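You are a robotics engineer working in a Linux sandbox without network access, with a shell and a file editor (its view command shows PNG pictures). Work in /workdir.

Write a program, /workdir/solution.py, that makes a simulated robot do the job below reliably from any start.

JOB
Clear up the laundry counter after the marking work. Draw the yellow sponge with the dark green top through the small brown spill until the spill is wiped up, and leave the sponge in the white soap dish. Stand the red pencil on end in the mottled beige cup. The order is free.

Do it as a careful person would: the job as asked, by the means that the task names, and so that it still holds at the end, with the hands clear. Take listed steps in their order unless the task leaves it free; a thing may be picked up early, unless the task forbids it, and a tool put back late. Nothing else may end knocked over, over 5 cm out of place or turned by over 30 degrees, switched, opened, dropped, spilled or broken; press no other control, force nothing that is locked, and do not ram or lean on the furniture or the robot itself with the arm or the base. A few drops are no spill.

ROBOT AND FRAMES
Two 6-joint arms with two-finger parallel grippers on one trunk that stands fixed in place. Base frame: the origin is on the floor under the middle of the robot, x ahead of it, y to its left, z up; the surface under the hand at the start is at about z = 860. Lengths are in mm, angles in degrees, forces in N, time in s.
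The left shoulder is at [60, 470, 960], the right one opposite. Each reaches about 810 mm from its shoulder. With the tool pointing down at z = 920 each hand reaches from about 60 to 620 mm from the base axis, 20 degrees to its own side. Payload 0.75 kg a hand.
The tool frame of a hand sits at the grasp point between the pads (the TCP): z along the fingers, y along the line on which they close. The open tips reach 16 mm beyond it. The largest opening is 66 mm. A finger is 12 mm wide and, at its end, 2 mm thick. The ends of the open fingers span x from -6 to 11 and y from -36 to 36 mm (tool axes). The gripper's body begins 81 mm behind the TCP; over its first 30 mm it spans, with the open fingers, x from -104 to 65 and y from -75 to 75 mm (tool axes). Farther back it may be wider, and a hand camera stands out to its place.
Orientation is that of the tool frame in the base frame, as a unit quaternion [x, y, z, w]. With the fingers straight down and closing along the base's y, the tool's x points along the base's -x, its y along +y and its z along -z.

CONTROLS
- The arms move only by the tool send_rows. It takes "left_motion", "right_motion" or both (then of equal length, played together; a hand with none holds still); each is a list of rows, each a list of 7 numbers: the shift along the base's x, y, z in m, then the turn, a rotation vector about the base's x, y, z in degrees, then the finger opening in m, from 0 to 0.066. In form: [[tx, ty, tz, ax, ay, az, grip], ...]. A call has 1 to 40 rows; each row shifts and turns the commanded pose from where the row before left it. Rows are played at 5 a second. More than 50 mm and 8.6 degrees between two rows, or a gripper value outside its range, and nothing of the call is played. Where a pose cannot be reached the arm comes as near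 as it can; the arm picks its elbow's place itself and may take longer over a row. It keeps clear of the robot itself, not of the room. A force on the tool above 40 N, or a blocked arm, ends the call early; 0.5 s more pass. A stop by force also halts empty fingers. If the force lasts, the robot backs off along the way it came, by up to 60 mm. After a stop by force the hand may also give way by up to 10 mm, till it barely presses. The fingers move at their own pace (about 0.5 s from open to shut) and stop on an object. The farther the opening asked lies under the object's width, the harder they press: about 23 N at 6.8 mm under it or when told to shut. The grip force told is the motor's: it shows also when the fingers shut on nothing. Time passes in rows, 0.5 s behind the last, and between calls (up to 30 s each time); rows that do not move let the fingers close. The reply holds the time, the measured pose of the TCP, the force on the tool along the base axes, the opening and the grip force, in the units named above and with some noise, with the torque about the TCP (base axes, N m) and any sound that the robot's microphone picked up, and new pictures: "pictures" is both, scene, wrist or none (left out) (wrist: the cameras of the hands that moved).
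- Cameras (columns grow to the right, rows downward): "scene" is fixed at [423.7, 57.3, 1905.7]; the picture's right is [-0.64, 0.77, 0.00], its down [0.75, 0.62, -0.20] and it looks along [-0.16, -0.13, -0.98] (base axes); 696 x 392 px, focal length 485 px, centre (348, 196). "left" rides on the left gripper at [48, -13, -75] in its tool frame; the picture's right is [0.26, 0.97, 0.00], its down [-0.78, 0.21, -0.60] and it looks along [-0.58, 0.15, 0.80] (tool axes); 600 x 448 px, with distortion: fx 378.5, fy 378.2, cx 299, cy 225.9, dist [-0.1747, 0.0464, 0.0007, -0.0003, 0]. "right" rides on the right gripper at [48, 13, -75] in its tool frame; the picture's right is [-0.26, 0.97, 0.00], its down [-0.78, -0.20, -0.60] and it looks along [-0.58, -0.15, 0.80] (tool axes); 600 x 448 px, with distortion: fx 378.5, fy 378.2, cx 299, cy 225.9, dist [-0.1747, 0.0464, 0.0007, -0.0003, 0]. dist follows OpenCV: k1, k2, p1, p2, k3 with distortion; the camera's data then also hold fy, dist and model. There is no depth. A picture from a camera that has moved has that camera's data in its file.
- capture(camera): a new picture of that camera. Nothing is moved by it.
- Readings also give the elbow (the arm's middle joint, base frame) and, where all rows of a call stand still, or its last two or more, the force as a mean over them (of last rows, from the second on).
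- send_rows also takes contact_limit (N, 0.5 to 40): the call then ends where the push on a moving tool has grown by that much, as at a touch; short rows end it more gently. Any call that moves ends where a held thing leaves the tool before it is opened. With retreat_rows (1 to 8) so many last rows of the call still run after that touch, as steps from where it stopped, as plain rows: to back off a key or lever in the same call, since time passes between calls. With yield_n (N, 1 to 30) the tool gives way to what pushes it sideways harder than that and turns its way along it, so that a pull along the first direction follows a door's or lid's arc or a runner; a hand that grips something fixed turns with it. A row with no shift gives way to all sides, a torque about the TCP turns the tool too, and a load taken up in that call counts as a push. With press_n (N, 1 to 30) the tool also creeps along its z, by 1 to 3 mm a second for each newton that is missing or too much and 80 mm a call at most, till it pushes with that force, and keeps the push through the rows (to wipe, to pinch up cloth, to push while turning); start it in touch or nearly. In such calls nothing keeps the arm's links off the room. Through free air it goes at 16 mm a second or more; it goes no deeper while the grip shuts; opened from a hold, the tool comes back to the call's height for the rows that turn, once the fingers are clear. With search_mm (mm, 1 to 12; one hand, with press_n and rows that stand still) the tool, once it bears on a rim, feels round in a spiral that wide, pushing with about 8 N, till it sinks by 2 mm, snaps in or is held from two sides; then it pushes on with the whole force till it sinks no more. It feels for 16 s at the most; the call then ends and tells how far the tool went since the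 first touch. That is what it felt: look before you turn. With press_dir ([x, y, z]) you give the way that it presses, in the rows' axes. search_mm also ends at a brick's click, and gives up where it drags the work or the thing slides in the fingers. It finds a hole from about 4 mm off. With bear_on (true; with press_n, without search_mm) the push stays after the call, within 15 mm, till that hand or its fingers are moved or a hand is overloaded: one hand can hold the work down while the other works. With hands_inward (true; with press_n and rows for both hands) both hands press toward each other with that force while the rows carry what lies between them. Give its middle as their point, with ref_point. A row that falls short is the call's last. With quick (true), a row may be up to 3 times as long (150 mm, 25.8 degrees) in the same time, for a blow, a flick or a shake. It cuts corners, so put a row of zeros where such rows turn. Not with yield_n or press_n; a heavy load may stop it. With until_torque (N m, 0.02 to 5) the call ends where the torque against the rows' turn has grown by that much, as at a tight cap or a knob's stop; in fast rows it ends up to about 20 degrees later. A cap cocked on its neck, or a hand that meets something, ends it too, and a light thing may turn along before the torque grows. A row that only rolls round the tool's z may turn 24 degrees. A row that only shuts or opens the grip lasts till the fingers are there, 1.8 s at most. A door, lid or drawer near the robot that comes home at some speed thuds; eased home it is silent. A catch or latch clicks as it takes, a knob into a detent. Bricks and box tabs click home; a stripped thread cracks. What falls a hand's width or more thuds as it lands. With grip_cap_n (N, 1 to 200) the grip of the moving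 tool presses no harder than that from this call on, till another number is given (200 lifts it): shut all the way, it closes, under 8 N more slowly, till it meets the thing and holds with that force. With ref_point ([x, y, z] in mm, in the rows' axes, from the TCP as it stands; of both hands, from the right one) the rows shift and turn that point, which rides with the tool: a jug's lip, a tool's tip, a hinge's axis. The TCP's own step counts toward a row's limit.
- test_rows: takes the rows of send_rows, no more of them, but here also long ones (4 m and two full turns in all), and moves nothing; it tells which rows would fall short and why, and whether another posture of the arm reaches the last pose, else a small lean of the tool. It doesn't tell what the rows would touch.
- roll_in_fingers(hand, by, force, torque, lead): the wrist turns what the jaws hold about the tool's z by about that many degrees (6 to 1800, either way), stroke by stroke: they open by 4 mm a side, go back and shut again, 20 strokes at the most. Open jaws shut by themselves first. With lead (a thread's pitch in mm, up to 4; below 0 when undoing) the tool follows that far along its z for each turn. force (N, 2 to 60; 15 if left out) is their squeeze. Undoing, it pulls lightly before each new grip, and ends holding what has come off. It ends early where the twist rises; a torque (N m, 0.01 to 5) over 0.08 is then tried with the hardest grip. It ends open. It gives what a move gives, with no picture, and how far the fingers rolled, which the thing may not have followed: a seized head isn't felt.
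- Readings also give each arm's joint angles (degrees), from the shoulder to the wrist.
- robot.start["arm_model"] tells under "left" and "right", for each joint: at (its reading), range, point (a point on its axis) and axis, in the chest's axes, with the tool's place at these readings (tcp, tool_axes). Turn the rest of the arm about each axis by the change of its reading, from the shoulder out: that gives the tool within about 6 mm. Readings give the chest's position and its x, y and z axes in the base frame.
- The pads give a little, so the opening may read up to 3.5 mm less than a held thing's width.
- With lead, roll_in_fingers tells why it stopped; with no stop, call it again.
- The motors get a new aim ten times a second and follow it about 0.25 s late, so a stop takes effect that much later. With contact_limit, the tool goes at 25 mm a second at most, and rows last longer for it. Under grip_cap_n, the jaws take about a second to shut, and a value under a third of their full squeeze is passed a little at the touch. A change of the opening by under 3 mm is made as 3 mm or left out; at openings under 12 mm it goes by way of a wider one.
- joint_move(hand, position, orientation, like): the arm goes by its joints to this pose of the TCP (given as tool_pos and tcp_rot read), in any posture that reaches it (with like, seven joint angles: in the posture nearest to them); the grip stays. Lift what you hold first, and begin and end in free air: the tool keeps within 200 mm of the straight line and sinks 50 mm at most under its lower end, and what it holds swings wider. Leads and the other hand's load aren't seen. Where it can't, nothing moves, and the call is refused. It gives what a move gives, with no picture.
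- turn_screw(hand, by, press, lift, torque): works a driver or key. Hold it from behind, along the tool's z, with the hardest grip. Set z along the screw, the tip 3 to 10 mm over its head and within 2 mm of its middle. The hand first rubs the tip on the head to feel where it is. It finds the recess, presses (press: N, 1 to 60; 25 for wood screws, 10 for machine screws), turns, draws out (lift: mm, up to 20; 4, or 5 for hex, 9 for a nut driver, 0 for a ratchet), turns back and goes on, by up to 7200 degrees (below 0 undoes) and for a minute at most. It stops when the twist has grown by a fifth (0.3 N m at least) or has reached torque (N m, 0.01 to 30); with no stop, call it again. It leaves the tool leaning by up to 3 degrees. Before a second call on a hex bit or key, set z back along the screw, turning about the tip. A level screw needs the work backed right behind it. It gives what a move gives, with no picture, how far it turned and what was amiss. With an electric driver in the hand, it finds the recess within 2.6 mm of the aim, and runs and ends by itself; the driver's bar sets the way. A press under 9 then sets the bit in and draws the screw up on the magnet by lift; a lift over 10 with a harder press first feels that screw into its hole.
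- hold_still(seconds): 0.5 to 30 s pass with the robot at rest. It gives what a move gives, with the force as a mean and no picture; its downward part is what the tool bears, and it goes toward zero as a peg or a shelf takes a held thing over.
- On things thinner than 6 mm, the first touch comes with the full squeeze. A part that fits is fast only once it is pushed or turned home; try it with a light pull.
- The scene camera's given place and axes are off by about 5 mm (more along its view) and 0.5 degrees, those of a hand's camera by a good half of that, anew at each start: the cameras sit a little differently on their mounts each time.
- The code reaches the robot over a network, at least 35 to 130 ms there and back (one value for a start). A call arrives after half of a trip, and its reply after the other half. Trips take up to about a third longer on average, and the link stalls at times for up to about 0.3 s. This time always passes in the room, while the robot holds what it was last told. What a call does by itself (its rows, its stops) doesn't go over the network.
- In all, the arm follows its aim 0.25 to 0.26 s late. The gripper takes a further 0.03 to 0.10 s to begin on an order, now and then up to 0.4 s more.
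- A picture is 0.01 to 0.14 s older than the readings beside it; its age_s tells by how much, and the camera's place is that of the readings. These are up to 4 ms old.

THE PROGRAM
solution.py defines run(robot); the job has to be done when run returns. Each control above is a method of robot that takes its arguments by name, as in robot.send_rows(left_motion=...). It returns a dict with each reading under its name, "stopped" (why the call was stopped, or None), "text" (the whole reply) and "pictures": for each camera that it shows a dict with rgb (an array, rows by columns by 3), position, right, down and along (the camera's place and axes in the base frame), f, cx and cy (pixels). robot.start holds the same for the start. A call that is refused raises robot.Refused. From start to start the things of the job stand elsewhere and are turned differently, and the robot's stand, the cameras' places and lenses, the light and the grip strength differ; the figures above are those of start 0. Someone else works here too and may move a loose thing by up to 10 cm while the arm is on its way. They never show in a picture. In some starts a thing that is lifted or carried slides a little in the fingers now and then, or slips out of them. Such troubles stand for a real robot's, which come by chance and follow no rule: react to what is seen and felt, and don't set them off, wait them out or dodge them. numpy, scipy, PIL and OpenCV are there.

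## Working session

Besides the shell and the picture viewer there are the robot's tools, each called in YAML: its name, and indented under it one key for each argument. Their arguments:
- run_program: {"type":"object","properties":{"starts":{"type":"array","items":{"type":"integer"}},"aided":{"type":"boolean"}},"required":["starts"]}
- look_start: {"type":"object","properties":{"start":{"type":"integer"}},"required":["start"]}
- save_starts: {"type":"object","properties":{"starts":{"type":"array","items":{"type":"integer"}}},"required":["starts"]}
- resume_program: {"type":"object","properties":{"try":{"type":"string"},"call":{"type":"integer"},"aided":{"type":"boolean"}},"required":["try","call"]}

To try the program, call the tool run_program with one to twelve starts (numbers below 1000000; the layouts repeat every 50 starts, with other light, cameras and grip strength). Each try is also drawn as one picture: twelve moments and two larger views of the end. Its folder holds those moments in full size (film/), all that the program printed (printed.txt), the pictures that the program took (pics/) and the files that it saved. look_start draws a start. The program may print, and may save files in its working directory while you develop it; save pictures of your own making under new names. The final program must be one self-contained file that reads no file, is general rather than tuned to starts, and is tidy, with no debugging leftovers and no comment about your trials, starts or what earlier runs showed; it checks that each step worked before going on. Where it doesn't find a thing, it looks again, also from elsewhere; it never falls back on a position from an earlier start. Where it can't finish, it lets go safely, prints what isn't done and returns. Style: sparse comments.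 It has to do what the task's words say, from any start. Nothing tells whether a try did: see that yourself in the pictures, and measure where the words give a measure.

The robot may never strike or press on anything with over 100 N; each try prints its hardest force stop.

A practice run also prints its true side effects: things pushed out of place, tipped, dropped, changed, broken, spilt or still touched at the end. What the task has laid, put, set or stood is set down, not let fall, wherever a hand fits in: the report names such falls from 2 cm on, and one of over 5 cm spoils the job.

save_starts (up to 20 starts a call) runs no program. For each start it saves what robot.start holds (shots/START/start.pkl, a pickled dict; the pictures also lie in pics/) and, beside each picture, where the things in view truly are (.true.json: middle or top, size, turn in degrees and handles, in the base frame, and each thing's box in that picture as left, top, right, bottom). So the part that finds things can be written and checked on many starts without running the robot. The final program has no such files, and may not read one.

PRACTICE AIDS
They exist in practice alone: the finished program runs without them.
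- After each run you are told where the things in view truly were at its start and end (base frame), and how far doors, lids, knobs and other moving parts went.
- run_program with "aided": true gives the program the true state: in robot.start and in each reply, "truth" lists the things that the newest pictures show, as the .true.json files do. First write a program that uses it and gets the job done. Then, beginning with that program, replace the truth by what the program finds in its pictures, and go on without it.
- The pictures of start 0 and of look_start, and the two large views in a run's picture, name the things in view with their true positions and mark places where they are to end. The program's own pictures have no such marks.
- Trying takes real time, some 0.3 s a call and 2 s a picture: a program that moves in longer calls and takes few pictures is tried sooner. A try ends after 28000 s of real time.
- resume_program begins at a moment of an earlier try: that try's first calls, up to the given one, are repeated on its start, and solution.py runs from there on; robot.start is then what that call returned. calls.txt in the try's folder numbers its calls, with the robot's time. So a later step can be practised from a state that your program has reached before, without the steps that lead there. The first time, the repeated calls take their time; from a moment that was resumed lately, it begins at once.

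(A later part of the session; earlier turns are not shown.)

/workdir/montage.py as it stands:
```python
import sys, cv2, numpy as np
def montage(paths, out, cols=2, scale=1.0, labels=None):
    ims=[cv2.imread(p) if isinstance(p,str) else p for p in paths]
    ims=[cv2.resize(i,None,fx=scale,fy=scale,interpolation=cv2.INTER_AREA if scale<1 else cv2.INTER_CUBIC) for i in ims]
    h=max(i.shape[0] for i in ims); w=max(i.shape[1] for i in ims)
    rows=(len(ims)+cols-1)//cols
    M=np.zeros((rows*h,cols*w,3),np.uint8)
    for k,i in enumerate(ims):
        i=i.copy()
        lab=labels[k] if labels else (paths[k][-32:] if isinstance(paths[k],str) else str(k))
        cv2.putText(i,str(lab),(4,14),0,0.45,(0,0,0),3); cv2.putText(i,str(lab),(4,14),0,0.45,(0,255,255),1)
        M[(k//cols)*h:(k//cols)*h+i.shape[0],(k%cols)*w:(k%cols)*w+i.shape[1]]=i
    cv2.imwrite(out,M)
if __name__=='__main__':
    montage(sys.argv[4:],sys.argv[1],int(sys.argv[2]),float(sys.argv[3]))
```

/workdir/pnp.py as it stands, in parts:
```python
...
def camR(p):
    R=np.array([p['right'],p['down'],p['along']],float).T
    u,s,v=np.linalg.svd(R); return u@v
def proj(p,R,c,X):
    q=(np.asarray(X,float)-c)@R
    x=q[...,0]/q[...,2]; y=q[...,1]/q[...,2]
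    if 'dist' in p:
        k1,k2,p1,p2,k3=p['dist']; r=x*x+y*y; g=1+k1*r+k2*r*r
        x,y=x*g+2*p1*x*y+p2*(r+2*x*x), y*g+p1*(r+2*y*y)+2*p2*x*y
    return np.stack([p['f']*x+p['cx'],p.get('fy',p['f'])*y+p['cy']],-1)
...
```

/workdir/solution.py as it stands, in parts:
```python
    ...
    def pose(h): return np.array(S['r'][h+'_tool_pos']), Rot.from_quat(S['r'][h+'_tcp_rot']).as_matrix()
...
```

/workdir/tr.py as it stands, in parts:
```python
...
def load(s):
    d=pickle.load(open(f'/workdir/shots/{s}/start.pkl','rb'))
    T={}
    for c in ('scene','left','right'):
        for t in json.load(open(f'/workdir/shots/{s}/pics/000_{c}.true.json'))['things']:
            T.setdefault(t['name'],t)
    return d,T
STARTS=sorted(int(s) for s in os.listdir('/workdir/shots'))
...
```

```bash
cd /workdir; ls runs/003_start0 runs/003_start0/pics | head -70 | tr '\n' ' '; cut -c1-200 runs/003_start0/printed.txt | grep -v truth | head -90
```

```text
runs/003_start0: calls.txt film film.png log.pkl pics printed.txt solution.py  runs/003_start0/pics: 000_left.json 000_left.png 000_right.json 000_right.png 000_scene.json 000_scene.png 003_scene.json 003_scene.png 004_right.json 004_right.png 005_right.json 005_right.png 006_right.json 006_right.png 007_right.json 007_right.png 008_right.json 008_right.png 010_right.json 010_right.png 010_scene.json 010_scene.png 047_right.json 047_right.png 049_right.json 049_right.png 050_right.json 050_right.png 052_right.json 052_right.png 053_right.json 053_right.png 054_right.json 054_right.png 055_right.json 055_right.png 057_right.json 057_right.png 059_scene.json 059_scene.png /workdir/runs/003_start0 ['.link', 'solution.py', 'printed.txt', 'pics'] True
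 (0, 0, 0) (0, 0, 0) right t 0.8 [ 306.5 -177.8 1136.8] [-0.5  0.3  0. ] [-4.4, -8.2, -7.6] None
clock: 0.8
left_tool_pos: [282.9, 67.2, 1132.5]
left_tcp_rot: [0.001, 1.0, 0.008, -0.004]
left_ft_force: [-5.4, 9.9, -11.8]
left_mean force: [3.34, -6.75, 3.97]
left_wrist_torque: [-0.24, -0.08, -0.05]
left_gripper_width: 65.9
left_gripper_force: 0.0
left_joint angles: [61.0, 29.2, 0.0, 33.2, 0.1, 118.7, 60.9]
left_elbow: [156.1, 297.2, 1193.0]
right_tool_pos: [306.5, -177.8, 1136.8]
right_tcp_rot: [0.0, 1.0, -0.004, -0.003]
right_ft_force: [-4.4, -8.2, -7.6]
right_mean force: [-4.14, -6.31, -7.05]
right_wrist_torque: [0.32, -0.11, 0.04]
right_gripper_width: 65.9
right_gripper_force: 0.1
right_joint angles: [49.9, 7.2, 0.0, 66.0, -0.1, 107.3, 49.8]
right_elbow: [121.9, -396.0, 1249.9]
right joints allow a turn about the tool's z of: [120.0, -220.0]
chest position: [0.0, 0.0, 960.1]
chest axes: [[1.0, 0.0, 0.0], [0.0, 1.0, 0.0], [0.0, 0.0, 1.0]]
dict_keys(['stopped', 'text', 'clock', 'left_tool_pos', 'left_tcp_rot', 'left_ft_force', 'left_mean force', 'left_wrist_torque', 'left_gripper_width', 'left_gripper_force', 'left_joint angles', 'left_
 (0, 0, 0) (0, 0, 0) right t 2.4 [ 306.5 -177.7 1137. ] [-0.5  0.2  0. ] [-5.5, -6.9, -7.9] None
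 (0, 330, 0) (0, 0, 0) left t 5.3 [ 286.2  398.2 1138.8] [-0.1  0.8 -0.1] [9.7, -4.2, 7.6] None
 (50, 0, 0) (0, 0, 0) right t 6.3 [ 353.1 -177.9 1137. ] [-0.3  0.1  0. ] [-14.7, -14.0, -15.6] None
 (50, 0, 0) (0, 0, 0) right t 7.3 [ 400.7 -177.7 1139.1] [-0.3  0.2  0. ] [-19.4, -15.8, -18.1] None
 (0, 50, 0) (0, 0, 0) right t 8.3 [ 405.2 -147.9 1133.4] [-1.1  0.9  0. ] [-2.4, -3.6, -1.3] None
 (0, 0, -50) (0, 0, 0) right t 9.3 [ 407.8 -145.  1078.5] [-1.   0.9  0. ] [18.1, 17.5, 11.1] None
 (0, 0, -50) (0, 0, 0) right t 10.4 [ 404.3 -145.4 1020.4] [-1.6  1.5  0. ] [18.7, 17.1, 6.2] None
 (0, 0, -50) (0, 0, 0) right t 11.5 [ 403.1 -145.7  976.6] [-0.9  1.   0. ] [13.9, 12.9, 3.8] None
 (2, 0, 0) (0, 0, 0) right t 12.3 [ 403.2 -145.7  976.1] [-0.9  1.   0. ] [-1.0, 0.4, -3.7] None
 (2, 0, 0) (0, 0, 0) right t 13.1 [ 404.  -146.8  976.4] [-0.9  1.   0. ] [-8.8, -6.6, -7.3] None
 (2, 0, 0) (0, 0, 0) right t 13.9 [ 406.4 -147.4  979. ] [-0.7  0.9  0.1] [-10.5, -8.3, -7.8] None
 (2, 0, 0) (0, 0, 0) right t 14.7 [ 408.9 -148.5  980.4] [-0.6  0.7  0. ] [-12.4, -9.4, -6.8] None
 (-2, 0, 0) (0, 0, 0) right t 15.5 [ 409.  -148.5  980.5] [-0.5  0.7  0. ] [-6.9, -6.6, -5.6] None
 (-2, 0, 0) (0, 0, 0) right t 16.3 [ 408.8 -148.4  980.5] [-0.5  0.7  0. ] [6.8, 6.2, 2.1] None
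 (-2, 0, 0) (0, 0, 0) right t 17.1 [ 405.6 -147.6  977.3] [-0.8  0.9  0. ] [13.7, 11.3, 4.9] None
 (-2, 0, 0) (0, 0, 0) right t 17.9 [ 404.6 -148.   975.9] [-0.9  1.1  0. ] [15.0, 12.7, 5.1] None
 (-2, 0, 0) (0, 0, 0) right t 18.6 [ 402.  -148.4  972.7] [-1.1  1.4  0. ] [16.5, 16.4, 3.5] None
 (-2, 0, 0) (0, 0, 0) right t 19.4 [ 400.5 -147.9  971.4] [-1.3  1.5  0. ] [18.6, 16.5, 3.1] None
 (0, 2, 0) (0, 0, 0) right t 20.3 [ 399.4 -146.9  971.7] [-1.3  1.5  0. ] [10.6, 8.6, -0.4] None
 (0, 2, 0) (0, 0, 0) right t 21.1 [ 398.4 -146.1  971.7] [-1.3  1.5  0. ] [2.9, 2.3, -4.8] None
 (0, 2, 0) (0, 0, 0) right t 21.9 [ 397.2 -143.8  972.6] [-1.1  1.4 -0.1] [-5.1, -4.9, -9.1] None
 (0, 2, 0) (0, 0, 0) right t 22.7 [ 398.1 -142.6  975.3] [-1.   1.1  0. ] [-7.1, -8.0, -7.2] None
 (0, -2, 0) (0, 0, 0) right t 23.5 [ 398.1 -142.5  975.6] [-1.   1.1  0. ] [0.2, -0.3, -2.8] None
 (0, -2, 0) (0, 0, 0) right t 24.3 [ 398.2 -142.6  975.8] [-0.9  1.1  0. ] [3.8, 5.1, -2.7] None
 (0, -2, 0) (0, 0, 0) right t 25.1 [ 399.4 -144.2  975.4] [-1.   1.1  0. ] [14.0, 16.1, 4.3] None
 (0, -2, 0) (0, 0, 0) right t 25.9 [ 398.8 -147.   972.5] [-1.3  1.5  0. ] [17.0, 16.8, 3.6] None
 (0, -2, 0) (0, 0, 0) right t 26.7 [ 399.5 -148.3  972.4] [-1.3  1.5  0. ] [17.2, 17.4, 3.5] None
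 (0, -2, 0) (0, 0, 0) right t 27.5 [ 399.3 -150.   972.5] [-1.3  1.5  0. ] [16.3, 16.7, 3.4] None
 (0, 0, 2) (0, 0, 0) right t 28.3 [ 399.2 -150.1  972.8] [-1.1  1.5  0. ] [10.4, 10.9, -1.8] None
 (0, 0, 2) (0, 0, 0) right t 29.1 [ 398.6 -150.6  972.9] [-1.4  1.6  0. ] [7.0, 7.2, -5.0] None
 (0, 0, 2) (0, 0, 0) right t 29.9 [ 398.4 -152.2  974.1] [-1.5  1.8  0. ] [-0.9, -0.3, -8.4] None
 (0, 0, 2) (0, 0, 0) right t 30.7 [ 398.3 -152.4  975.3] [-1.6  1.8  0. ] [-1.2, 0.3, -9.8] None
 (0, 0, 2) (0, 0, 0) right t 31.5 [ 398.1 -152.5  976.8] [-1.6  1.9  0. ] [1.0, -1.0, -9.3] None
 (0, 0, -2) (0, 0, 0) right t 32.3 [ 398.7 -152.2  977.7] [-1.5  1.7  0. ] [2.7, 2.0, -4.5] None
 (0, 0, -2) (0, 0, 0) right t 33.1 [ 399.2 -151.7  978. ] [-1.3  1.6  0. ] [8.3, 9.0, 0.5] None
 (0, 0, -2) (0, 0, 0) right t 33.9 [ 399.7 -151.   977.3] [-1.1  1.3  0. ] [15.5, 13.9, 4.2] None
 (0, 0, -2) (0, 0, 0) right t 34.7 [ 399.8 -150.8  976.1] [-1.   1.3  0. ] [15.6, 13.8, 4.2] None
 (0, 0, -2) (0, 0, 0) right t 35.5 [ 399.2 -151.5  973.6] [-1.1  1.4  0. ] [16.3, 14.9, 3.3] None
 (0, 0, -2) (0, 0, 0) right t 36.3 [ 399.  -151.8  971.8] [-1.1  1.3  0. ] [15.6, 14.7, 3.9] None
 (0, 0, 0) (0, 0, 0) right t 38.1 [ 398.9 -151.9  971.7] [-1.1  1.3  0. ] [14.5, 12.9, 2.2] None
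 (0, 0, 0) (0, 0, 45) right t 40.2 [ 398.2 -152.1  972. ] [-0.1  2.  44.7] [4.8, 5.8, -1.2] None
 (0, 0, 0) (0, 0, 45) right t 42.2 [ 397.1 -153.3  973.1] [ 0.8  2.5 90. ] [0.3, 0.8, -2.4] None
 (0, 0, 0) (0, 0, -135) right t 46.8 [ 399.6 -152.5  973.7] [ -1.5   0.5 -44.8] [6.9, 5.1, -1.0] None
 (0, 0, 0) (0, 0, 45) right t 48.8 [ 398.3 -151.4  973.8] [-1.1  1.  -0.5] [0.6, 0.6, -3.6] None
 (-50, -50, 0) (0, 0, 0) right t 50.0 [ 349.5 -200.5  975.9] [-1.3  1.  -0.2] [12.5, 13.1, 2.0] None
 (-30, -50, 0) (0, 0, 0) right t 51.0 [ 319.1 -251.9  980.6] [-0.9  1.  -0.2] [11.6, 11.5, 3.3] None
 (0, 0, 0) (0, 0, 0) right t 52.4 [ 319.3 -253.3  980.5] [-0.9  1.   0.2] [11.7, 11.0, 2.2] None
 (0, 0, 0) (0, 0, 0) right t 53.9 [ 319.3 -253.5  980.2] [-0.9  0.9  0.2] [11.2, 10.6, 2.9] None
 (0, 0, 100) (0, 0, 0) right t 55.2 [ 320.2 -251.7 1073.1] [-1.1  1.3  0.2] [-0.4, -0.6, -9.5] None
 (0, -250, 0) (0, 0, 0) right t 57.7 [ 320.7 -501.2 1085.4] [0.3 0.6 0.3] [0.6, 0.8, -2.7] None
```

```bash
cd /workdir; cat runs/003_start0/calls.txt | head -12 | cut -c1-250; python3 -c "
import pickle
st,log=pickle.load(open('runs/003_start0/log.pkl','rb'))
print(list(log[5][3].keys()))
print(log[5][3]['text'][:1500])
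for tag,h,rows,r in log[2:20]: print(tag,r['right_joint angles'],r['left_tool_pos'])
"; python3 montage.py tmp/m.png 3 1.0 runs/003_start0/pics/{005,008,010,047,053,054,055,057}_right.png runs/003_start0/pics/059_scene.png
```

```text
1 0.8 s send_rows
2 2.4 s send_rows
3 5.3 s send_rows
4 6.3 s send_rows
5 7.3 s send_rows
6 8.3 s send_rows
7 9.3 s send_rows
8 10.4 s send_rows
9 11.5 s send_rows
10 12.3 s send_rows
11 13.1 s send_rows
12 13.9 s send_rows
['stopped', 'text', 'clock', 'left_tool_pos', 'left_tcp_rot', 'left_ft_force', 'left_wrist_torque', 'left_gripper_width', 'left_gripper_force', 'left_joint angles', 'left_elbow', 'right_tool_pos', 'right_tcp_rot', 'right_ft_force', 'right_wrist_torque', 'right_gripper_width', 'right_gripper_force', 'right_joint angles', 'right_elbow', 'right hand out of reach, approached as far as the arm can', "right joints allow a turn about the tool's z of", 'chest position', 'chest axes', 'truth', 'pictures']
clock: 8.3
left_tool_pos: [285.6, 398.8, 1138.3]
left_tcp_rot: [0.0, 1.0, -0.001, -0.008]
left_ft_force: [8.8, -4.0, 5.3]
left_wrist_torque: [0.01, -0.2, 0.04]
left_gripper_width: 65.9
left_gripper_force: 0.0
left_joint angles: [17.2, -20.7, 0.0, 96.0, 0.4, 105.6, 17.2]
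left_elbow: [11.9, 485.0, 1262.1]
right_tool_pos: [405.2, -147.9, 1133.4]
right_tcp_rot: [0.0, 1.0, -0.01, -0.008]
right_ft_force: [-2.4, -3.6, -1.3]
right_wrist_torque: [-0.2, 0.27, 0.02]
right_gripper_width: 65.9
right_gripper_force: 0.0
right_joint angles: [43.1, 38.8, 0.0, 15.2, -0.2, 127.4, 42.9]
right_elbow: [231.0, -310.2, 1156.9]
right hand out of reach, approached as far as the arm can: row 2 (row 2: joint 5 at its end (1 is at the shoulder); short by 19.0 mm and 0.0 degrees)
right joints allow a turn about the tool's z of: [130.0, -210.0]
chest position: [0.0, 0.0, 960.1]
chest axes: [[1.0, 0.0, 0.0], [0.0, 1.0, 0.0], [0.0, 0.0, 1.0]]
 (0, 330, 0) (0, 0, 0) [49.9, 7.3, 0.0, 65.9, -0.1, 107.4, 49.8] [286.2, 398.2, 1138.8]
 (50, 0, 0) (0, 0, 0) [45.0, 14.5, 0.0, 55.9, -0.1, 110.0, 44.8] [285.9, 398.7, 1138.4]
 (50, 0, 0) (0, 0, 0) [40.7, 25.1, 0.0, 38.8, -0.1, 116.6, 40.6] [285.8, 398.8, 1138.3]
 (0, 50, 0) (0, 0, 0) [43.1, 38.8, 0.0, 15.2, -0.2, 127.4, 42.9] [285.6, 398.8, 1138.3]
 (0, 0, -50) (0, 0, 0) [43.1, 27.6, 0.0, 47.0, -0.1, 106.8, 43.0] [285.5, 398.9, 1138.2]
 (0, 0, -50) (0, 0, 0) [43.4, 25.1, 0.0, 62.4, -0.1, 94.7, 43.3] [285.3, 398.9, 1138.3]
 (0, 0, -50) (0, 0, 0) [43.4, 24.5, 0.0, 71.6, 0.1, 85.3, 43.3] [285.2, 399.0, 1138.2]
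 (2, 0, 0) (0, 0, 0) [43.3, 24.5, 0.0, 71.7, 0.1, 85.2, 43.3] [285.1, 399.0, 1138.2]
 (2, 0, 0) (0, 0, 0) [43.2, 24.5, 0.0, 71.6, 0.1, 85.3, 43.1] [285.1, 399.1, 1138.2]
 (2, 0, 0) (0, 0, 0) [42.9, 24.5, 0.0, 71.1, 0.1, 85.5, 42.8] [285.0, 399.1, 1138.2]
 (2, 0, 0) (0, 0, 0) [42.6, 24.5, 0.0, 70.8, 0.1, 85.5, 42.6] [284.9, 399.2, 1138.2]
 (-2, 0, 0) (0, 0, 0) [42.6, 24.5, 0.0, 70.8, 0.1, 85.5, 42.5] [284.8, 399.2, 1138.2]
 (-2, 0, 0) (0, 0, 0) [42.6, 24.5, 0.0, 70.8, 0.1, 85.5, 42.6] [284.8, 399.2, 1138.2]
 (-2, 0, 0) (0, 0, 0) [43.0, 24.5, 0.0, 71.5, 0.1, 85.3, 42.9] [284.5, 399.1, 1138.1]
 (-2, 0, 0) (0, 0, 0) [43.0, 24.5, 0.0, 71.9, 0.1, 85.2, 42.9] [284.4, 399.1, 1138.1]
 (-2, 0, 0) (0, 0, 0) [43.2, 24.4, 0.0, 72.5, 0.1, 85.0, 43.1] [284.4, 399.1, 1138.1]
 (-2, 0, 0) (0, 0, 0) [43.4, 24.4, 0.0, 72.8, 0.1, 84.8, 43.3] [284.3, 399.1, 1138.2]
 (0, 2, 0) (0, 0, 0) [43.5, 24.3, 0.0, 72.9, 0.1, 84.8, 43.5] [284.3, 399.2, 1138.2]
```

View /workdir/tmp/m.png

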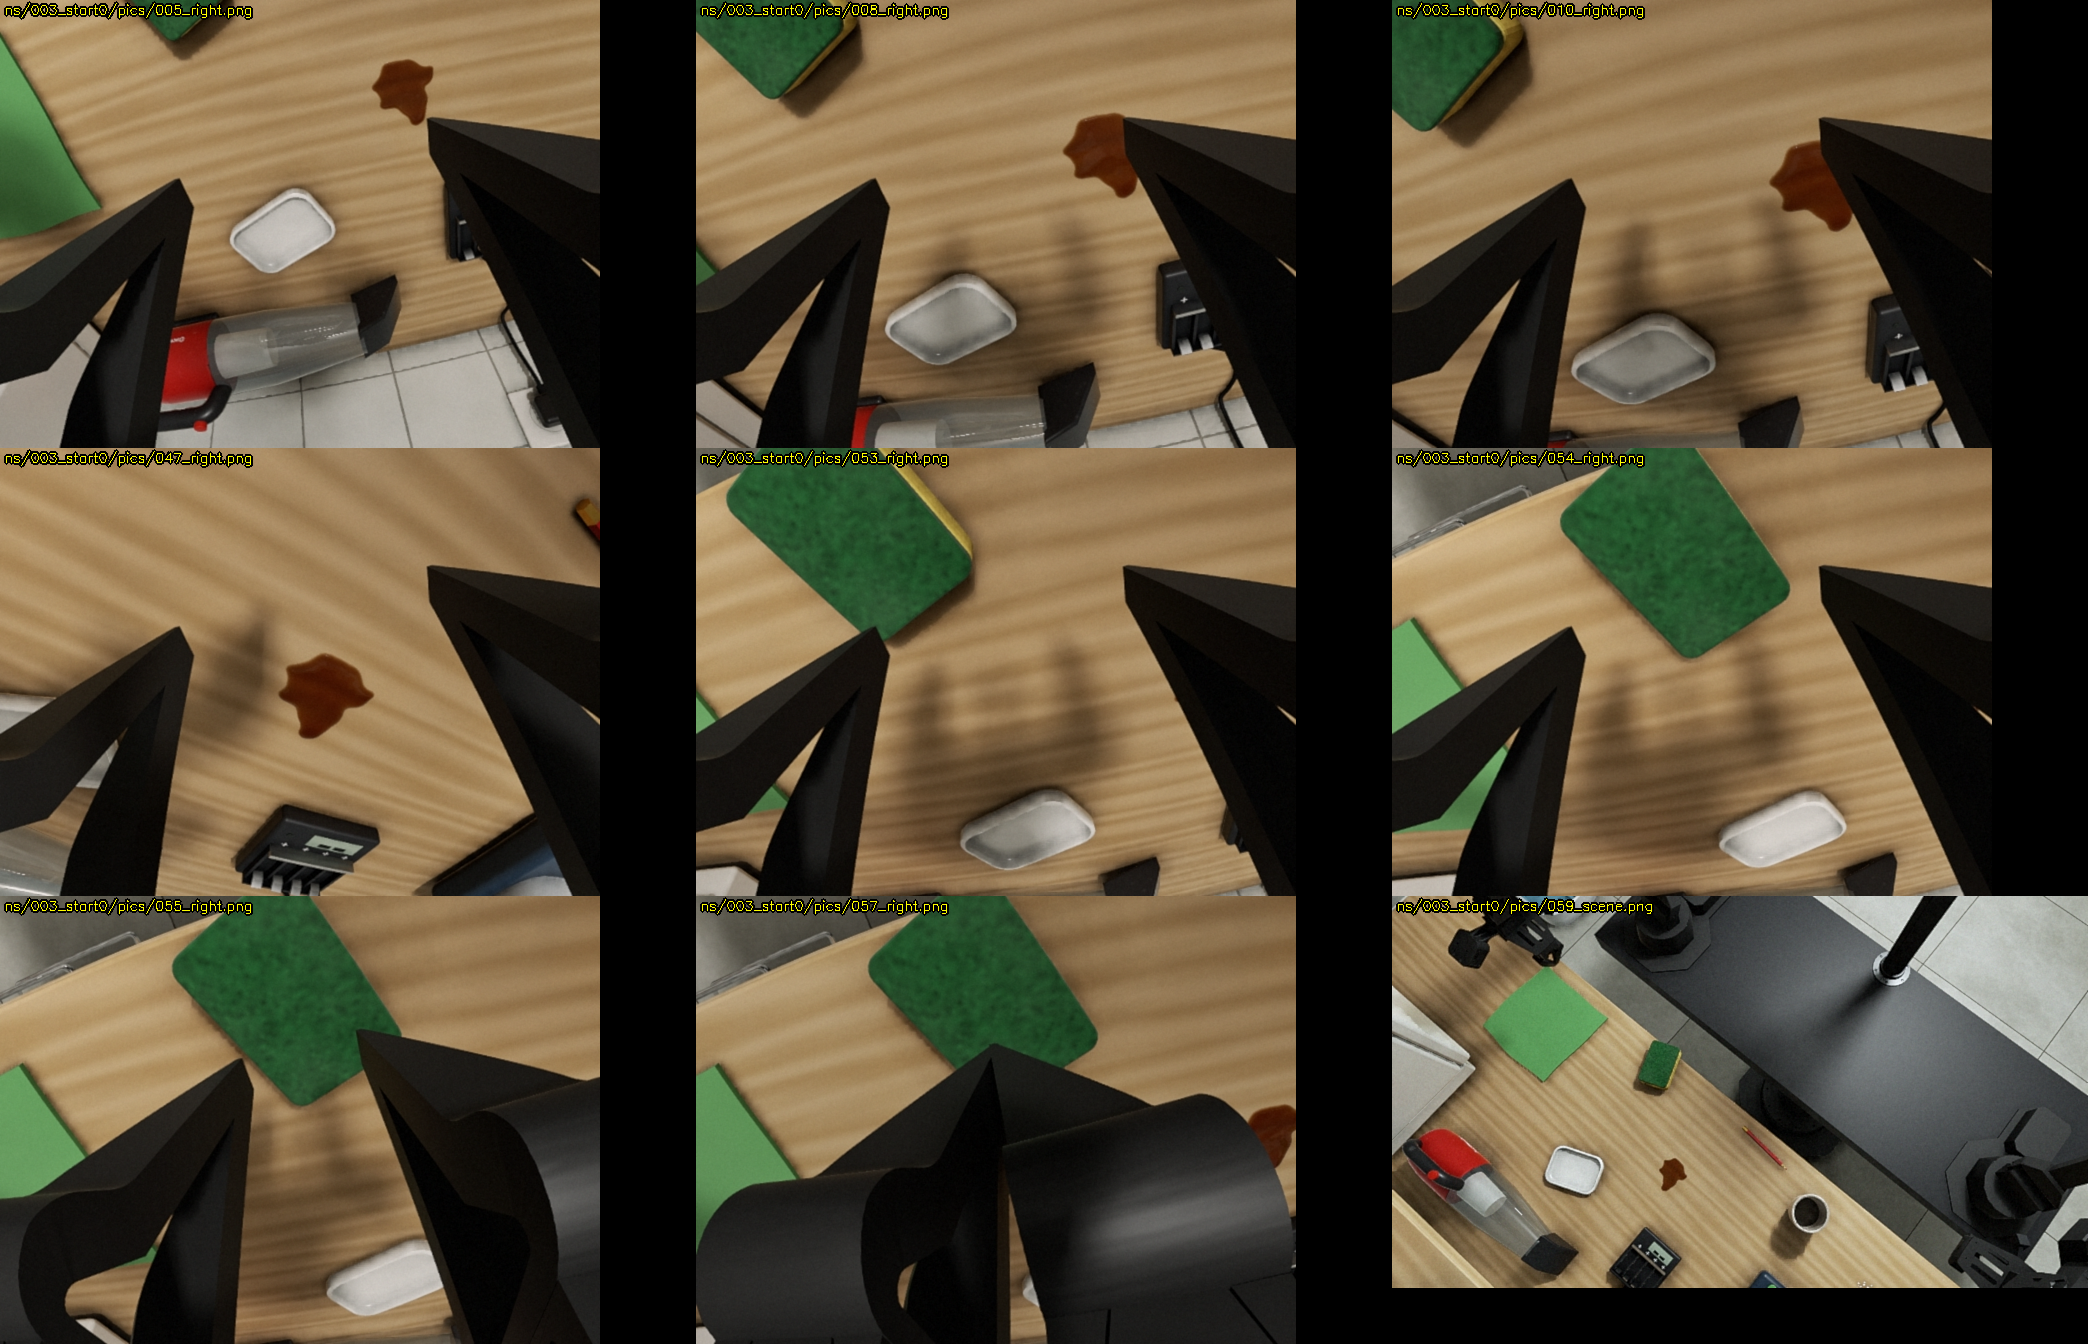

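```bash
cd /workdir
cat > o1.py <<'E'
from tr import *; from pnp import *; from montage import montage
def ortho(p,z,x0=230,x1=780,y0=-450,y1=480,res=2):
    X,Y=np.meshgrid(np.arange(x0,x1,res),np.arange(y0,y1,res),indexing='ij')
    uv=proj(p,camR(p),p['position'],np.dstack([X,Y,np.full(X.shape,z)])).astype(np.float32)
    return cv2.remap(p['rgb'],uv[...,0],uv[...,1],cv2.INTER_LINEAR)
ims=[];L=[]
for s in range(20,40):
    d,T=load(s); ims.append(ortho(d['pictures']['scene'],860)[...,::-1].copy()); L.append(s)
montage(ims,'tmp/m.png',4,1,L)
E
python3 o1.py
```

```text
(no output)
```

View /workdir/tmp/m.png

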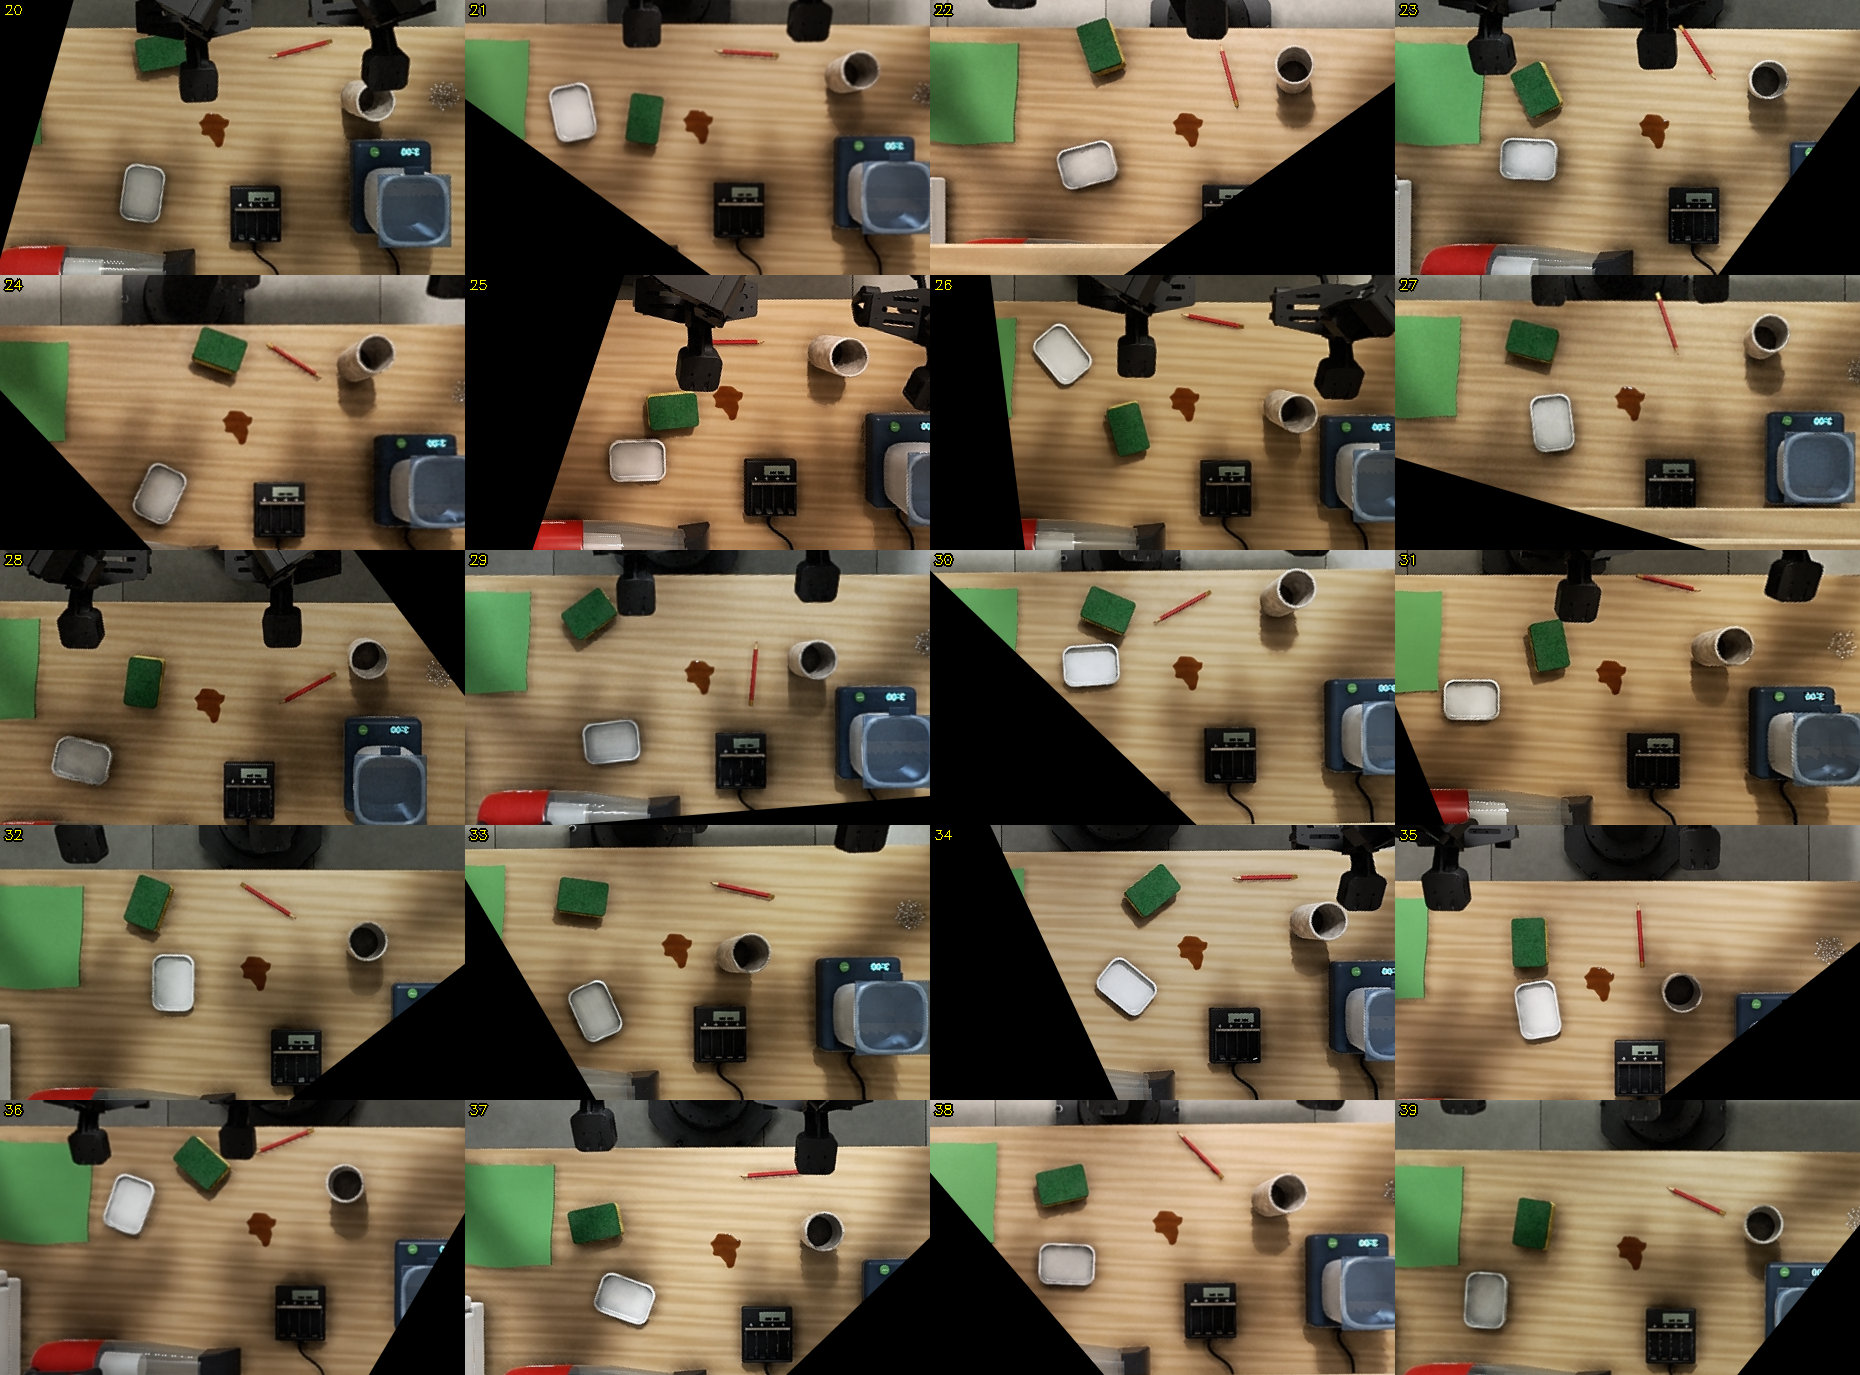

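```bash
cd /workdir; cat > kin.py <<'E'
import numpy as np
from scipy.spatial.transform import Rotation as Rot
def rotv(w): return Rot.from_rotvec(np.asarray(w,float),degrees=True).as_matrix()
def logr(R): return Rot.from_matrix(R).as_rotvec(degrees=True)
class Kin:
    def __init__(s,m,chest=(0,0,960)):
        k=[i for i,r in enumerate(m['range']) if r[1]>r[0]]; s.k=k
        s.q0=np.array(m['at'])[k]; s.lim=np.array(m['range'])[k]
        s.pt=np.array(m['point'])[k]+chest; s.ax=np.array(m['axis'])[k]; s.ax/=np.linalg.norm(s.ax,axis=1)[:,None]
        s.tcp=np.array(m['tcp'])+chest; s.R=Rot.from_matrix(np.array(m['tool_axes']).T).as_matrix()
    def fk(s,q):
        R=np.eye(3); t=np.zeros(3); P=[];A=[]
        for p,a,d in zip(s.pt,s.ax,q-s.q0):
            P.append(R@p+t); A.append(R@a)
            r=rotv(a*d); t=R@(p-r@p)+t; R=R@r
        x=R@s.tcp+t; P=np.array(P);A=np.array(A)
        J=np.vstack([np.cross(A,x-P).T*np.pi/180,A.T])
        return x,R@s.R,J,P
    def ik(s,p,R,q):
        q=np.array(q,float)
        for i in range(40):
            x,Q,J,_=s.fk(q); e=np.r_[p-x,logr(R@Q.T)]
            if np.abs(e).max()<1e-3: break
            d=np.linalg.solve(J.T@J+1e-3*np.eye(6),J.T@e); q+=d*min(1,15/np.abs(d).max())
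        return q
E
cat > a1.py <<'E'
import pickle; from kin import *
np.set_printoptions(precision=2,suppress=True,linewidth=200)
st,log=pickle.load(open('runs/003_start0/log.pkl','rb'))
K=Kin(st['arm_model']['right'])
p=np.array(st['right_tool_pos']); R=np.diag([-1.,1,-1]); 
for i,(tag,h,rows,r) in enumerate(log):
    if h!='right': continue
    for w in rows: p=p+np.array(w[:3])*1000; R=rotv(w[3:6])@R
    if i==5: p[1]-=19
    qm=np.array(r['right_joint angles'])[K.k]
    pm=np.array(r['right_tool_pos']); Rm=Rot.from_quat(r['right_tcp_rot']).as_matrix()
    x,Q,J,_=K.fk(qm)
    qi=K.ik(pm,Rm,qm); qc=K.ik(p,R,qm)
    Jr=J.copy(); Jr[:3]*=180/np.pi/1000
    tau=Jr.T@np.r_[r['right_ft_force'],r['right_wrist_torque']]
    print(f'{tag:26s}',(x-pm).round(1),'dq',qc-qi,'tau',tau)
E
python3 a1.py
```

```text
 (0, 0, 0) (0, 0, 0)       [-0.  -0.1  0.4] dq [ 0.   -0.44  0.6   0.03 -0.74  0.01] tau [-0.7   0.98  2.88 -0.24  1.49 -0.04]
 (0, 0, 0) (0, 0, 0)       [-0.  -0.2  0.2] dq [-0.05 -0.41  0.61  0.13 -0.69 -0.01] tau [-0.04  1.18  2.97  0.07  1.47 -0.05]
 (50, 0, 0) (0, 0, 0)      [-0.1  0.4 -0.5] dq [-0.38  0.32 -0.4   0.17 -0.23 -0.32] tau [0.18 2.56 6.08 0.16 3.71 0.02]
 (50, 0, 0) (0, 0, 0)      [-0.1  0.1 -0.4] dq [-0.52  0.66 -0.59  0.12 -0.46 -0.46] tau [0.28 3.39 6.28 0.13 4.7  0.01]
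 (0, 50, 0) (0, 0, 0)      [ 0.   0.1 -0.3] dq [-0.08 -2.24  3.63  0.27 -2.83  0.08] tau [-0.45  0.22  0.74 -0.11  1.17 -0.02]
 (0, 0, -50) (0, 0, 0)     [ 0.1  0.1 -0.2] dq [-0.09 -1.42  0.71  0.13 -0.66 -0.05] tau [ 0.22 -2.21 -6.08  0.12 -4.88 -0.01]
 (0, 0, -50) (0, 0, 0)     [-0.1  0.3 -0.4] dq [-0.35 -1.42 -0.88  0.14  0.12 -0.34] tau [-0.17 -1.08 -6.2  -0.15 -4.67 -0.02]
 (0, 0, -50) (0, 0, 0)     [-0.3  0.3  0.2] dq [-0.34 -0.87 -0.56 -0.04  0.05 -0.34] tau [-0.08 -1.15 -5.18 -0.14 -3.45 -0.01]
 (2, 0, 0) (0, 0, 0)       [ 0.1 -0.4  0.2] dq [-0.5  -0.58 -1.12 -0.04  0.32 -0.5 ] tau [ 0.41  1.55  1.    0.11 -0.12  0.05]
 (2, 0, 0) (0, 0, 0)       [-0.1  0.2  0.4] dq [-0.5  -0.22 -1.64 -0.04  0.48 -0.5 ] tau [0.54 2.93 4.34 0.14 1.82 0.04]
 (2, 0, 0) (0, 0, 0)       [ 0.2 -0.1  0.4] dq [-0.38  0.05 -1.57 -0.12  0.38 -0.25] tau [0.49 3.04 4.96 0.13 2.24 0.02]
 (2, 0, 0) (0, 0, 0)       [ 0.2 -0.   0.5] dq [-0.27  0.36 -1.79 -0.04  0.53 -0.26] tau [0.7  2.56 5.19 0.21 2.73 0.  ]
 (-2, 0, 0) (0, 0, 0)      [ 0.1 -0.   0.4] dq [-0.06  0.08 -1.32 -0.13  0.42 -0.05] tau [-0.12  2.11  3.48 -0.17  1.54  0.03]
 (-2, 0, 0) (0, 0, 0)      [ 0.3 -0.1  0.4] dq [ 0.07 -0.23 -0.83 -0.13  0.24  0.08] tau [ 0.06 -0.81 -2.72 -0.11 -1.84 -0.08]
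 (-2, 0, 0) (0, 0, 0)      [-0.2  0.1  0. ] dq [-0.13 -0.53 -0.97 -0.04  0.28 -0.13] tau [-0.45 -1.65 -5.18 -0.31 -3.16 -0.07]
 (-2, 0, 0) (0, 0, 0)      [-0.2 -0.4 -0.6] dq [ 0.01 -0.85 -0.74 -0.11  0.12  0.02] tau [-0.4  -1.75 -5.71 -0.24 -3.54 -0.05]
 (-2, 0, 0) (0, 0, 0)      [ 0.  -0.   0.3] dq [-0.   -1.02 -1.09 -0.11  0.32  0.01] tau [ 0.36 -1.   -6.15  0.02 -4.28 -0.06]
 (-2, 0, 0) (0, 0, 0)      [-0.   0.3  0.1] dq [-0.01 -1.33 -0.86 -0.11  0.23  0.  ] tau [-0.34 -0.78 -6.41 -0.23 -4.55 -0.04]
 (0, 2, 0) (0, 0, 0)       [ 0.2 -0.4  0.1] dq [-0.01 -1.   -1.31 -0.11  0.37  0.  ] tau [-0.47  0.56 -2.89 -0.28 -2.5  -0.03]
 (0, 2, 0) (0, 0, 0)       [0.4 0.2 0.6] dq [ 0.01 -0.67 -1.84 -0.12  0.56  0.03] tau [-0.14  2.31  0.54 -0.18 -0.75 -0.02]
 (0, 2, 0) (0, 0, 0)       [0.2 0.  0.2] dq [-0.11 -0.38 -2.12 -0.13  0.72 -0.21] tau [ 0.03  3.84  3.98 -0.08  1.01 -0.02]
 (0, 2, 0) (0, 0, 0)       [ 0.2 -0.3  0.1] dq [ 0.   -0.14 -1.98 -0.06  0.58  0.01] tau [-0.33  2.89  4.27 -0.22  1.76 -0.05]
 (0, -2, 0) (0, 0, 0)      [ 0.3 -0.3  0.3] dq [-0.18 -0.45 -1.43 -0.06  0.34 -0.18] tau [-0.23  1.29  0.81 -0.12 -0.03  0.06]
 (0, -2, 0) (0, 0, 0)      [ 0.2 -0.2  0.1] dq [-0.3  -0.69 -1.01 -0.14  0.24 -0.29] tau [ 0.44  1.15 -0.89  0.15 -1.49  0.04]
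 (0, -2, 0) (0, 0, 0)      [-0.2 -0.1 -0. ] dq [-0.28 -1.   -0.59 -0.05  0.05 -0.27] tau [ 0.87 -1.39 -5.92  0.29 -3.92  0.03]
 (0, -2, 0) (0, 0, 0)      [-0.   0.   0.1] dq [-0.23 -1.17 -0.9  -0.11  0.12 -0.21] tau [ 0.21 -1.04 -6.36  0.03 -4.4  -0.01]
 (0, -2, 0) (0, 0, 0)      [ 0.4  0.1 -0.3] dq [-0.23 -1.38 -0.58 -0.11  0.02 -0.22] tau [ 0.35 -1.01 -6.48  0.1  -4.52  0.03]
 (0, -2, 0) (0, 0, 0)      [0.1 0.2 0.3] dq [-0.28 -1.39 -0.55 -0.1  -0.   -0.27] tau [ 0.44 -0.94 -6.18  0.13 -4.28  0.01]
 (0, 0, 2) (0, 0, 0)       [-0.1  0.  -0.5] dq [-0.24 -1.34 -0.97 -0.19  0.43 -0.22] tau [ 0.34  0.76 -3.32  0.08 -3.28  0.03]
 (0, 0, 2) (0, 0, 0)       [-0.1  0.   0.2] dq [-0.29 -1.38 -1.27 -0.1   0.54 -0.27] tau [ 0.2   2.1  -1.29  0.04 -2.39  0.  ]
 (0, 0, 2) (0, 0, 0)       [-0.3  0.1  0.4] dq [-0.13 -1.3  -1.55 -0.17  0.5  -0.11] tau [ 0.16  3.5   2.25  0.05 -0.28  0.02]
 (0, 0, 2) (0, 0, 0)       [ 0.1 -0.5 -0.3] dq [-0.16 -1.32 -1.68 -0.08  0.57 -0.15] tau [ 0.48  4.19  2.65  0.16 -0.29  0.  ]
 (0, 0, 2) (0, 0, 0)       [ 0.5 -0.3 -0.2] dq [-0.13 -1.32 -1.77 -0.16  0.58 -0.11] tau [-0.6   3.98  2.34 -0.36 -0.42 -0.06]
 (0, 0, -2) (0, 0, 0)      [-0.4  0.3  0.2] dq [-0.14 -1.23 -1.36 -0.09  0.31 -0.13] tau [-0.18  2.3   0.68 -0.14 -0.55  0.  ]
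 (0, 0, -2) (0, 0, 0)      [-0.4  0.3 -0.1] dq [-0.1  -1.16 -1.02 -0.18  0.14 -0.09] tau [ 0.38  0.35 -2.64  0.15 -2.07  0.03]
 (0, 0, -2) (0, 0, 0)      [0.1 0.5 0. ] dq [-0.19 -1.08 -0.89 -0.03  0.27 -0.18] tau [-0.23 -1.21 -5.71 -0.15 -3.74  0.  ]
 (0, 0, -2) (0, 0, 0)      [-0.2  0.1  0.5] dq [-0.16 -1.06 -0.77 -0.11  0.2  -0.15] tau [-0.27 -1.23 -5.74 -0.2  -3.75 -0.02]
 (0, 0, -2) (0, 0, 0)      [-0.1  0.4  0.4] dq [-0.15 -1.01 -0.94 -0.1   0.17 -0.14] tau [-0.16 -0.87 -5.85 -0.1  -4.03  0.02]
 (0, 0, -2) (0, 0, 0)      [-0.1  0.5  0.1] dq [-0.18 -0.89 -1.1  -0.03  0.28 -0.17] tau [ 0.04 -1.22 -5.94 -0.03 -3.92 -0.03]
 (0, 0, 0) (0, 0, 0)       [-0.3  0.3  0.5] dq [-0.17 -0.86 -1.16 -0.03  0.32 -0.17] tau [-0.22 -0.45 -4.96 -0.2  -3.52 -0.03]
 (0, 0, 0) (0, 0, 45)      [-0.  -0.2 -0.3] dq [ 0.02 -0.83 -1.15 -0.58  0.12 -0.24] tau [ 0.45  0.79 -1.3   0.08 -1.35 -0.  ]
 (0, 0, 0) (0, 0, 45)      [-0.4  0.2 -0.3] dq [ 0.05 -0.79 -1.01 -0.61 -0.51  0.12] tau [ 0.2   1.36  0.75 -0.03  0.07 -0.02]
 (0, 0, 0) (0, 0, -135)    [ 0.   0.4 -0.2] dq [-0.16 -0.71 -1.01  0.2   0.17  0.  ] tau [-0.42  0.21 -2.11 -0.17 -2.07 -0.04]
 (0, 0, 0) (0, 0, 45)      [0.5 0.1 0.5] dq [-0.33 -0.66 -1.07  0.12  0.19 -0.81] tau [-0.01  1.32  0.49  0.09 -0.55  0.02]
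 (-50, -50, 0) (0, 0, 0)   [ 0.1  0.  -0. ] dq [-0.41 -1.04 -0.32  0.22 -0.26 -0.69] tau [ 0.35 -0.18 -5.12  0.33 -3.27  0.07]
 (-30, -50, 0) (0, 0, 0)   [ 0.4 -0.1  0.6] dq [-0.22 -0.48 -0.26  0.04 -0.64 -0.46] tau [ 0.42 -0.42 -5.14  0.3  -2.89  0.04]
 (0, 0, 0) (0, 0, 0)       [ 0.1 -0.3 -0.2] dq [-0.03 -0.35 -0.43  0.05 -0.6   0.19] tau [ 0.26 -0.06 -4.77  0.21 -2.83  0.06]
 (0, 0, 0) (0, 0, 0)       [-0.  -0.2  0.2] dq [-0.04 -0.28 -0.56  0.12 -0.44  0.16] tau [ 0.33 -0.27 -4.75  0.13 -2.67  0.  ]
 (0, 0, 100) (0, 0, 0)     [-0.3  0.1  0.2] dq [-0.15 -0.57 -1.58  0.07  0.45  0.08] tau [-0.04  2.85  2.63 -0.05 -0.21 -0.03]
 (0, -250, 0) (0, 0, 0)    [-0.2 -0.1 -0.2] dq [ 0.36 -0.1   0.22 -0.27 -0.73  0.68] tau [ 0.19  0.5   0.44  0.07 -0.38  0.04]
```

```bash
cd /workdir; cat > c1.py <<'E'
from tr import *; from pnp import *
np.set_printoptions(precision=2,suppress=True,linewidth=200)
def feat(rgb):
    l=np.log(rgb.astype(np.float32)+6); return np.dstack([l[...,0]-l[...,1],l[...,1]-l[...,2],l[...,1]])
def samp(p,F,c,z,r,n=21):
    g=np.linspace(-r,r,n); X,Y=np.meshgrid(c[0]+g,c[1]+g)
    uv=proj(p,camR(p),p['position'],np.dstack([X,Y,np.full(X.shape,z)])).astype(np.float32)
    return cv2.remap(F,uv[...,0],uv[...,1],cv2.INTER_NEAREST,borderValue=(np.nan,)*3).reshape(-1,3)
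A={}
for s in STARTS:
    d,T=load(s); p=d['pictures']['scene']; F=feat(p['rgb'])
    w=samp(p,F,(480,0),860,170,80); w=w[np.isfinite(w[:,0])]; W=np.median(w,0)
    m=w[(abs(w[:,0]-W[0])<.15)&(abs(w[:,1]-W[1])<.25)]
    A.setdefault('wood',[]).append(W); A.setdefault('wood lo',[]).append(np.percentile(m,2,0)-W); A.setdefault('wood hi',[]).append(np.percentile(m,98,0)-W)
    A.setdefault('sponge',[]).append(np.nanmedian(samp(p,F,T['sponge']['centre'],892,15),0)-W)
    A.setdefault('dish',[]).append(np.nanmedian(samp(p,F,T['soap dish']['centre'],866,15),0)-W)
    if 'green wiping cloth' in T: A.setdefault('cloth',[]).append(np.nanmedian(samp(p,F,T['green wiping cloth']['centre'],866,60),0)-W)
    q=samp(p,F,T['eye pencil']['centre'],866,30,31); q=q[np.argsort(-q[:,0])[:40]]; A.setdefault('pencil',[]).append(np.median(q,0)-W)
    q=samp(p,F,(490,20),860,70,41); q=q[np.argsort(-q[:,1])[:60]]; A.setdefault('spill',[]).append(np.median(q,0)-W)
    q=samp(p,F,T['brush cup']['centre'],950,15); A.setdefault('cup in',[]).append(np.median(q,0)-W)
    q=samp(p,F,T['brush cup']['centre'],950,45,45); q=q[(q[:,1]<W[1]-.2)]; q=q[np.argsort(-q[:,2])[:60]]; A.setdefault('cup rim',[]).append(np.median(q,0)-W)
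for k,v in A.items():
    v=np.array(v); print(f'{k:8s}',np.nanmin(v,0),np.nanpercentile(v,10,0),np.nanmedian(v,0),np.nanpercentile(v,90,0),np.nanmax(v,0))
E
python3 c1.py 2>&1 | grep -v Warn; python3 - <<'E'
import sys; sys.path.insert(0,'/workdir')
from tr import *; from pnp import *; from montage import montage
ims=[];L=[]
for s in [0,3,4,6,8,12,15,20,22,25,27,35]:
    d,T=load(s)
    for cam,name,r in(('scene','brush cup',30),('scene','eye pencil',45),('left','brush cup',75)):
        p=d['pictures'][cam]; c=np.array(T[name]['centre']); uv=proj(p,camR(p),p['position'],c)
        ims.append(cv2.resize(cv2.getRectSubPix(p['rgb'],(2*r,2*r),tuple(map(float,uv)))[...,::-1],(200,200),interpolation=cv2.INTER_CUBIC)); L.append(s)
montage(ims,'/workdir/tmp/m.png',9,1,L)
E
```

```text
  if 'green wiping cloth' in T: A.setdefault('cloth',[]).append(np.nanmedian(samp(p,F,T['green wiping cloth']['centre'],866,60),0)-W)
wood     [0.1  0.23 4.77] [0.12 0.24 4.89] [0.15 0.31 5.01] [0.21 0.35 5.14] [0.25 0.39 5.22]
wood lo  [-0.14 -0.24 -2.2 ] [-0.13 -0.24 -2.02] [-0.1  -0.2  -1.47] [-0.06 -0.12 -0.98] [-0.05 -0.07 -0.8 ]
wood hi  [0.07 0.11 0.16] [0.09 0.11 0.18] [0.1  0.13 0.23] [0.12 0.15 0.29] [0.13 0.18 0.35]
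sponge   [-1.11  0.25 -0.96] [-1.04  0.26 -0.71] [-0.95  0.29 -0.59] [-0.89  0.33 -0.45] [-0.81  0.4  -0.42]
dish     [-0.19 -0.33 -0.08] [-0.17 -0.3  -0.03] [-0.15 -0.26  0.17] [-0.13 -0.23  0.39] [-0.11 -0.21  0.51]
pencil   [ 0.76 -0.39 -3.14] [ 0.81 -0.18 -2.8 ] [ 1.2  -0.03 -1.61] [ 1.92  0.19 -1.04] [ 2.13  0.53 -0.81]
spill    [ 0.05  0.08 -1.6 ] [ 0.59  0.87 -1.36] [ 0.62  1.04 -1.28] [ 0.65  1.19 -1.21] [ 0.66  1.37 -0.23]
cup in   [-0.05 -0.16 -2.4 ] [-0.04 -0.13 -2.21] [-0.   -0.08 -1.77] [ 0.04 -0.04 -1.33] [ 0.07  0.02 -1.08]
cup rim  [-0.18 -0.29 -2.7 ] [-0.14 -0.26 -1.41] [-0.11 -0.24  0.32] [-0.08 -0.22  0.5 ] [ 0.07 -0.21  0.56]
cloth    [-0.71  0.21 -0.26] [-0.69  0.22 -0.17] [-0.65  0.24  0.03] [-0.58  0.27  0.09] [-0.55  0.28  0.19]
```

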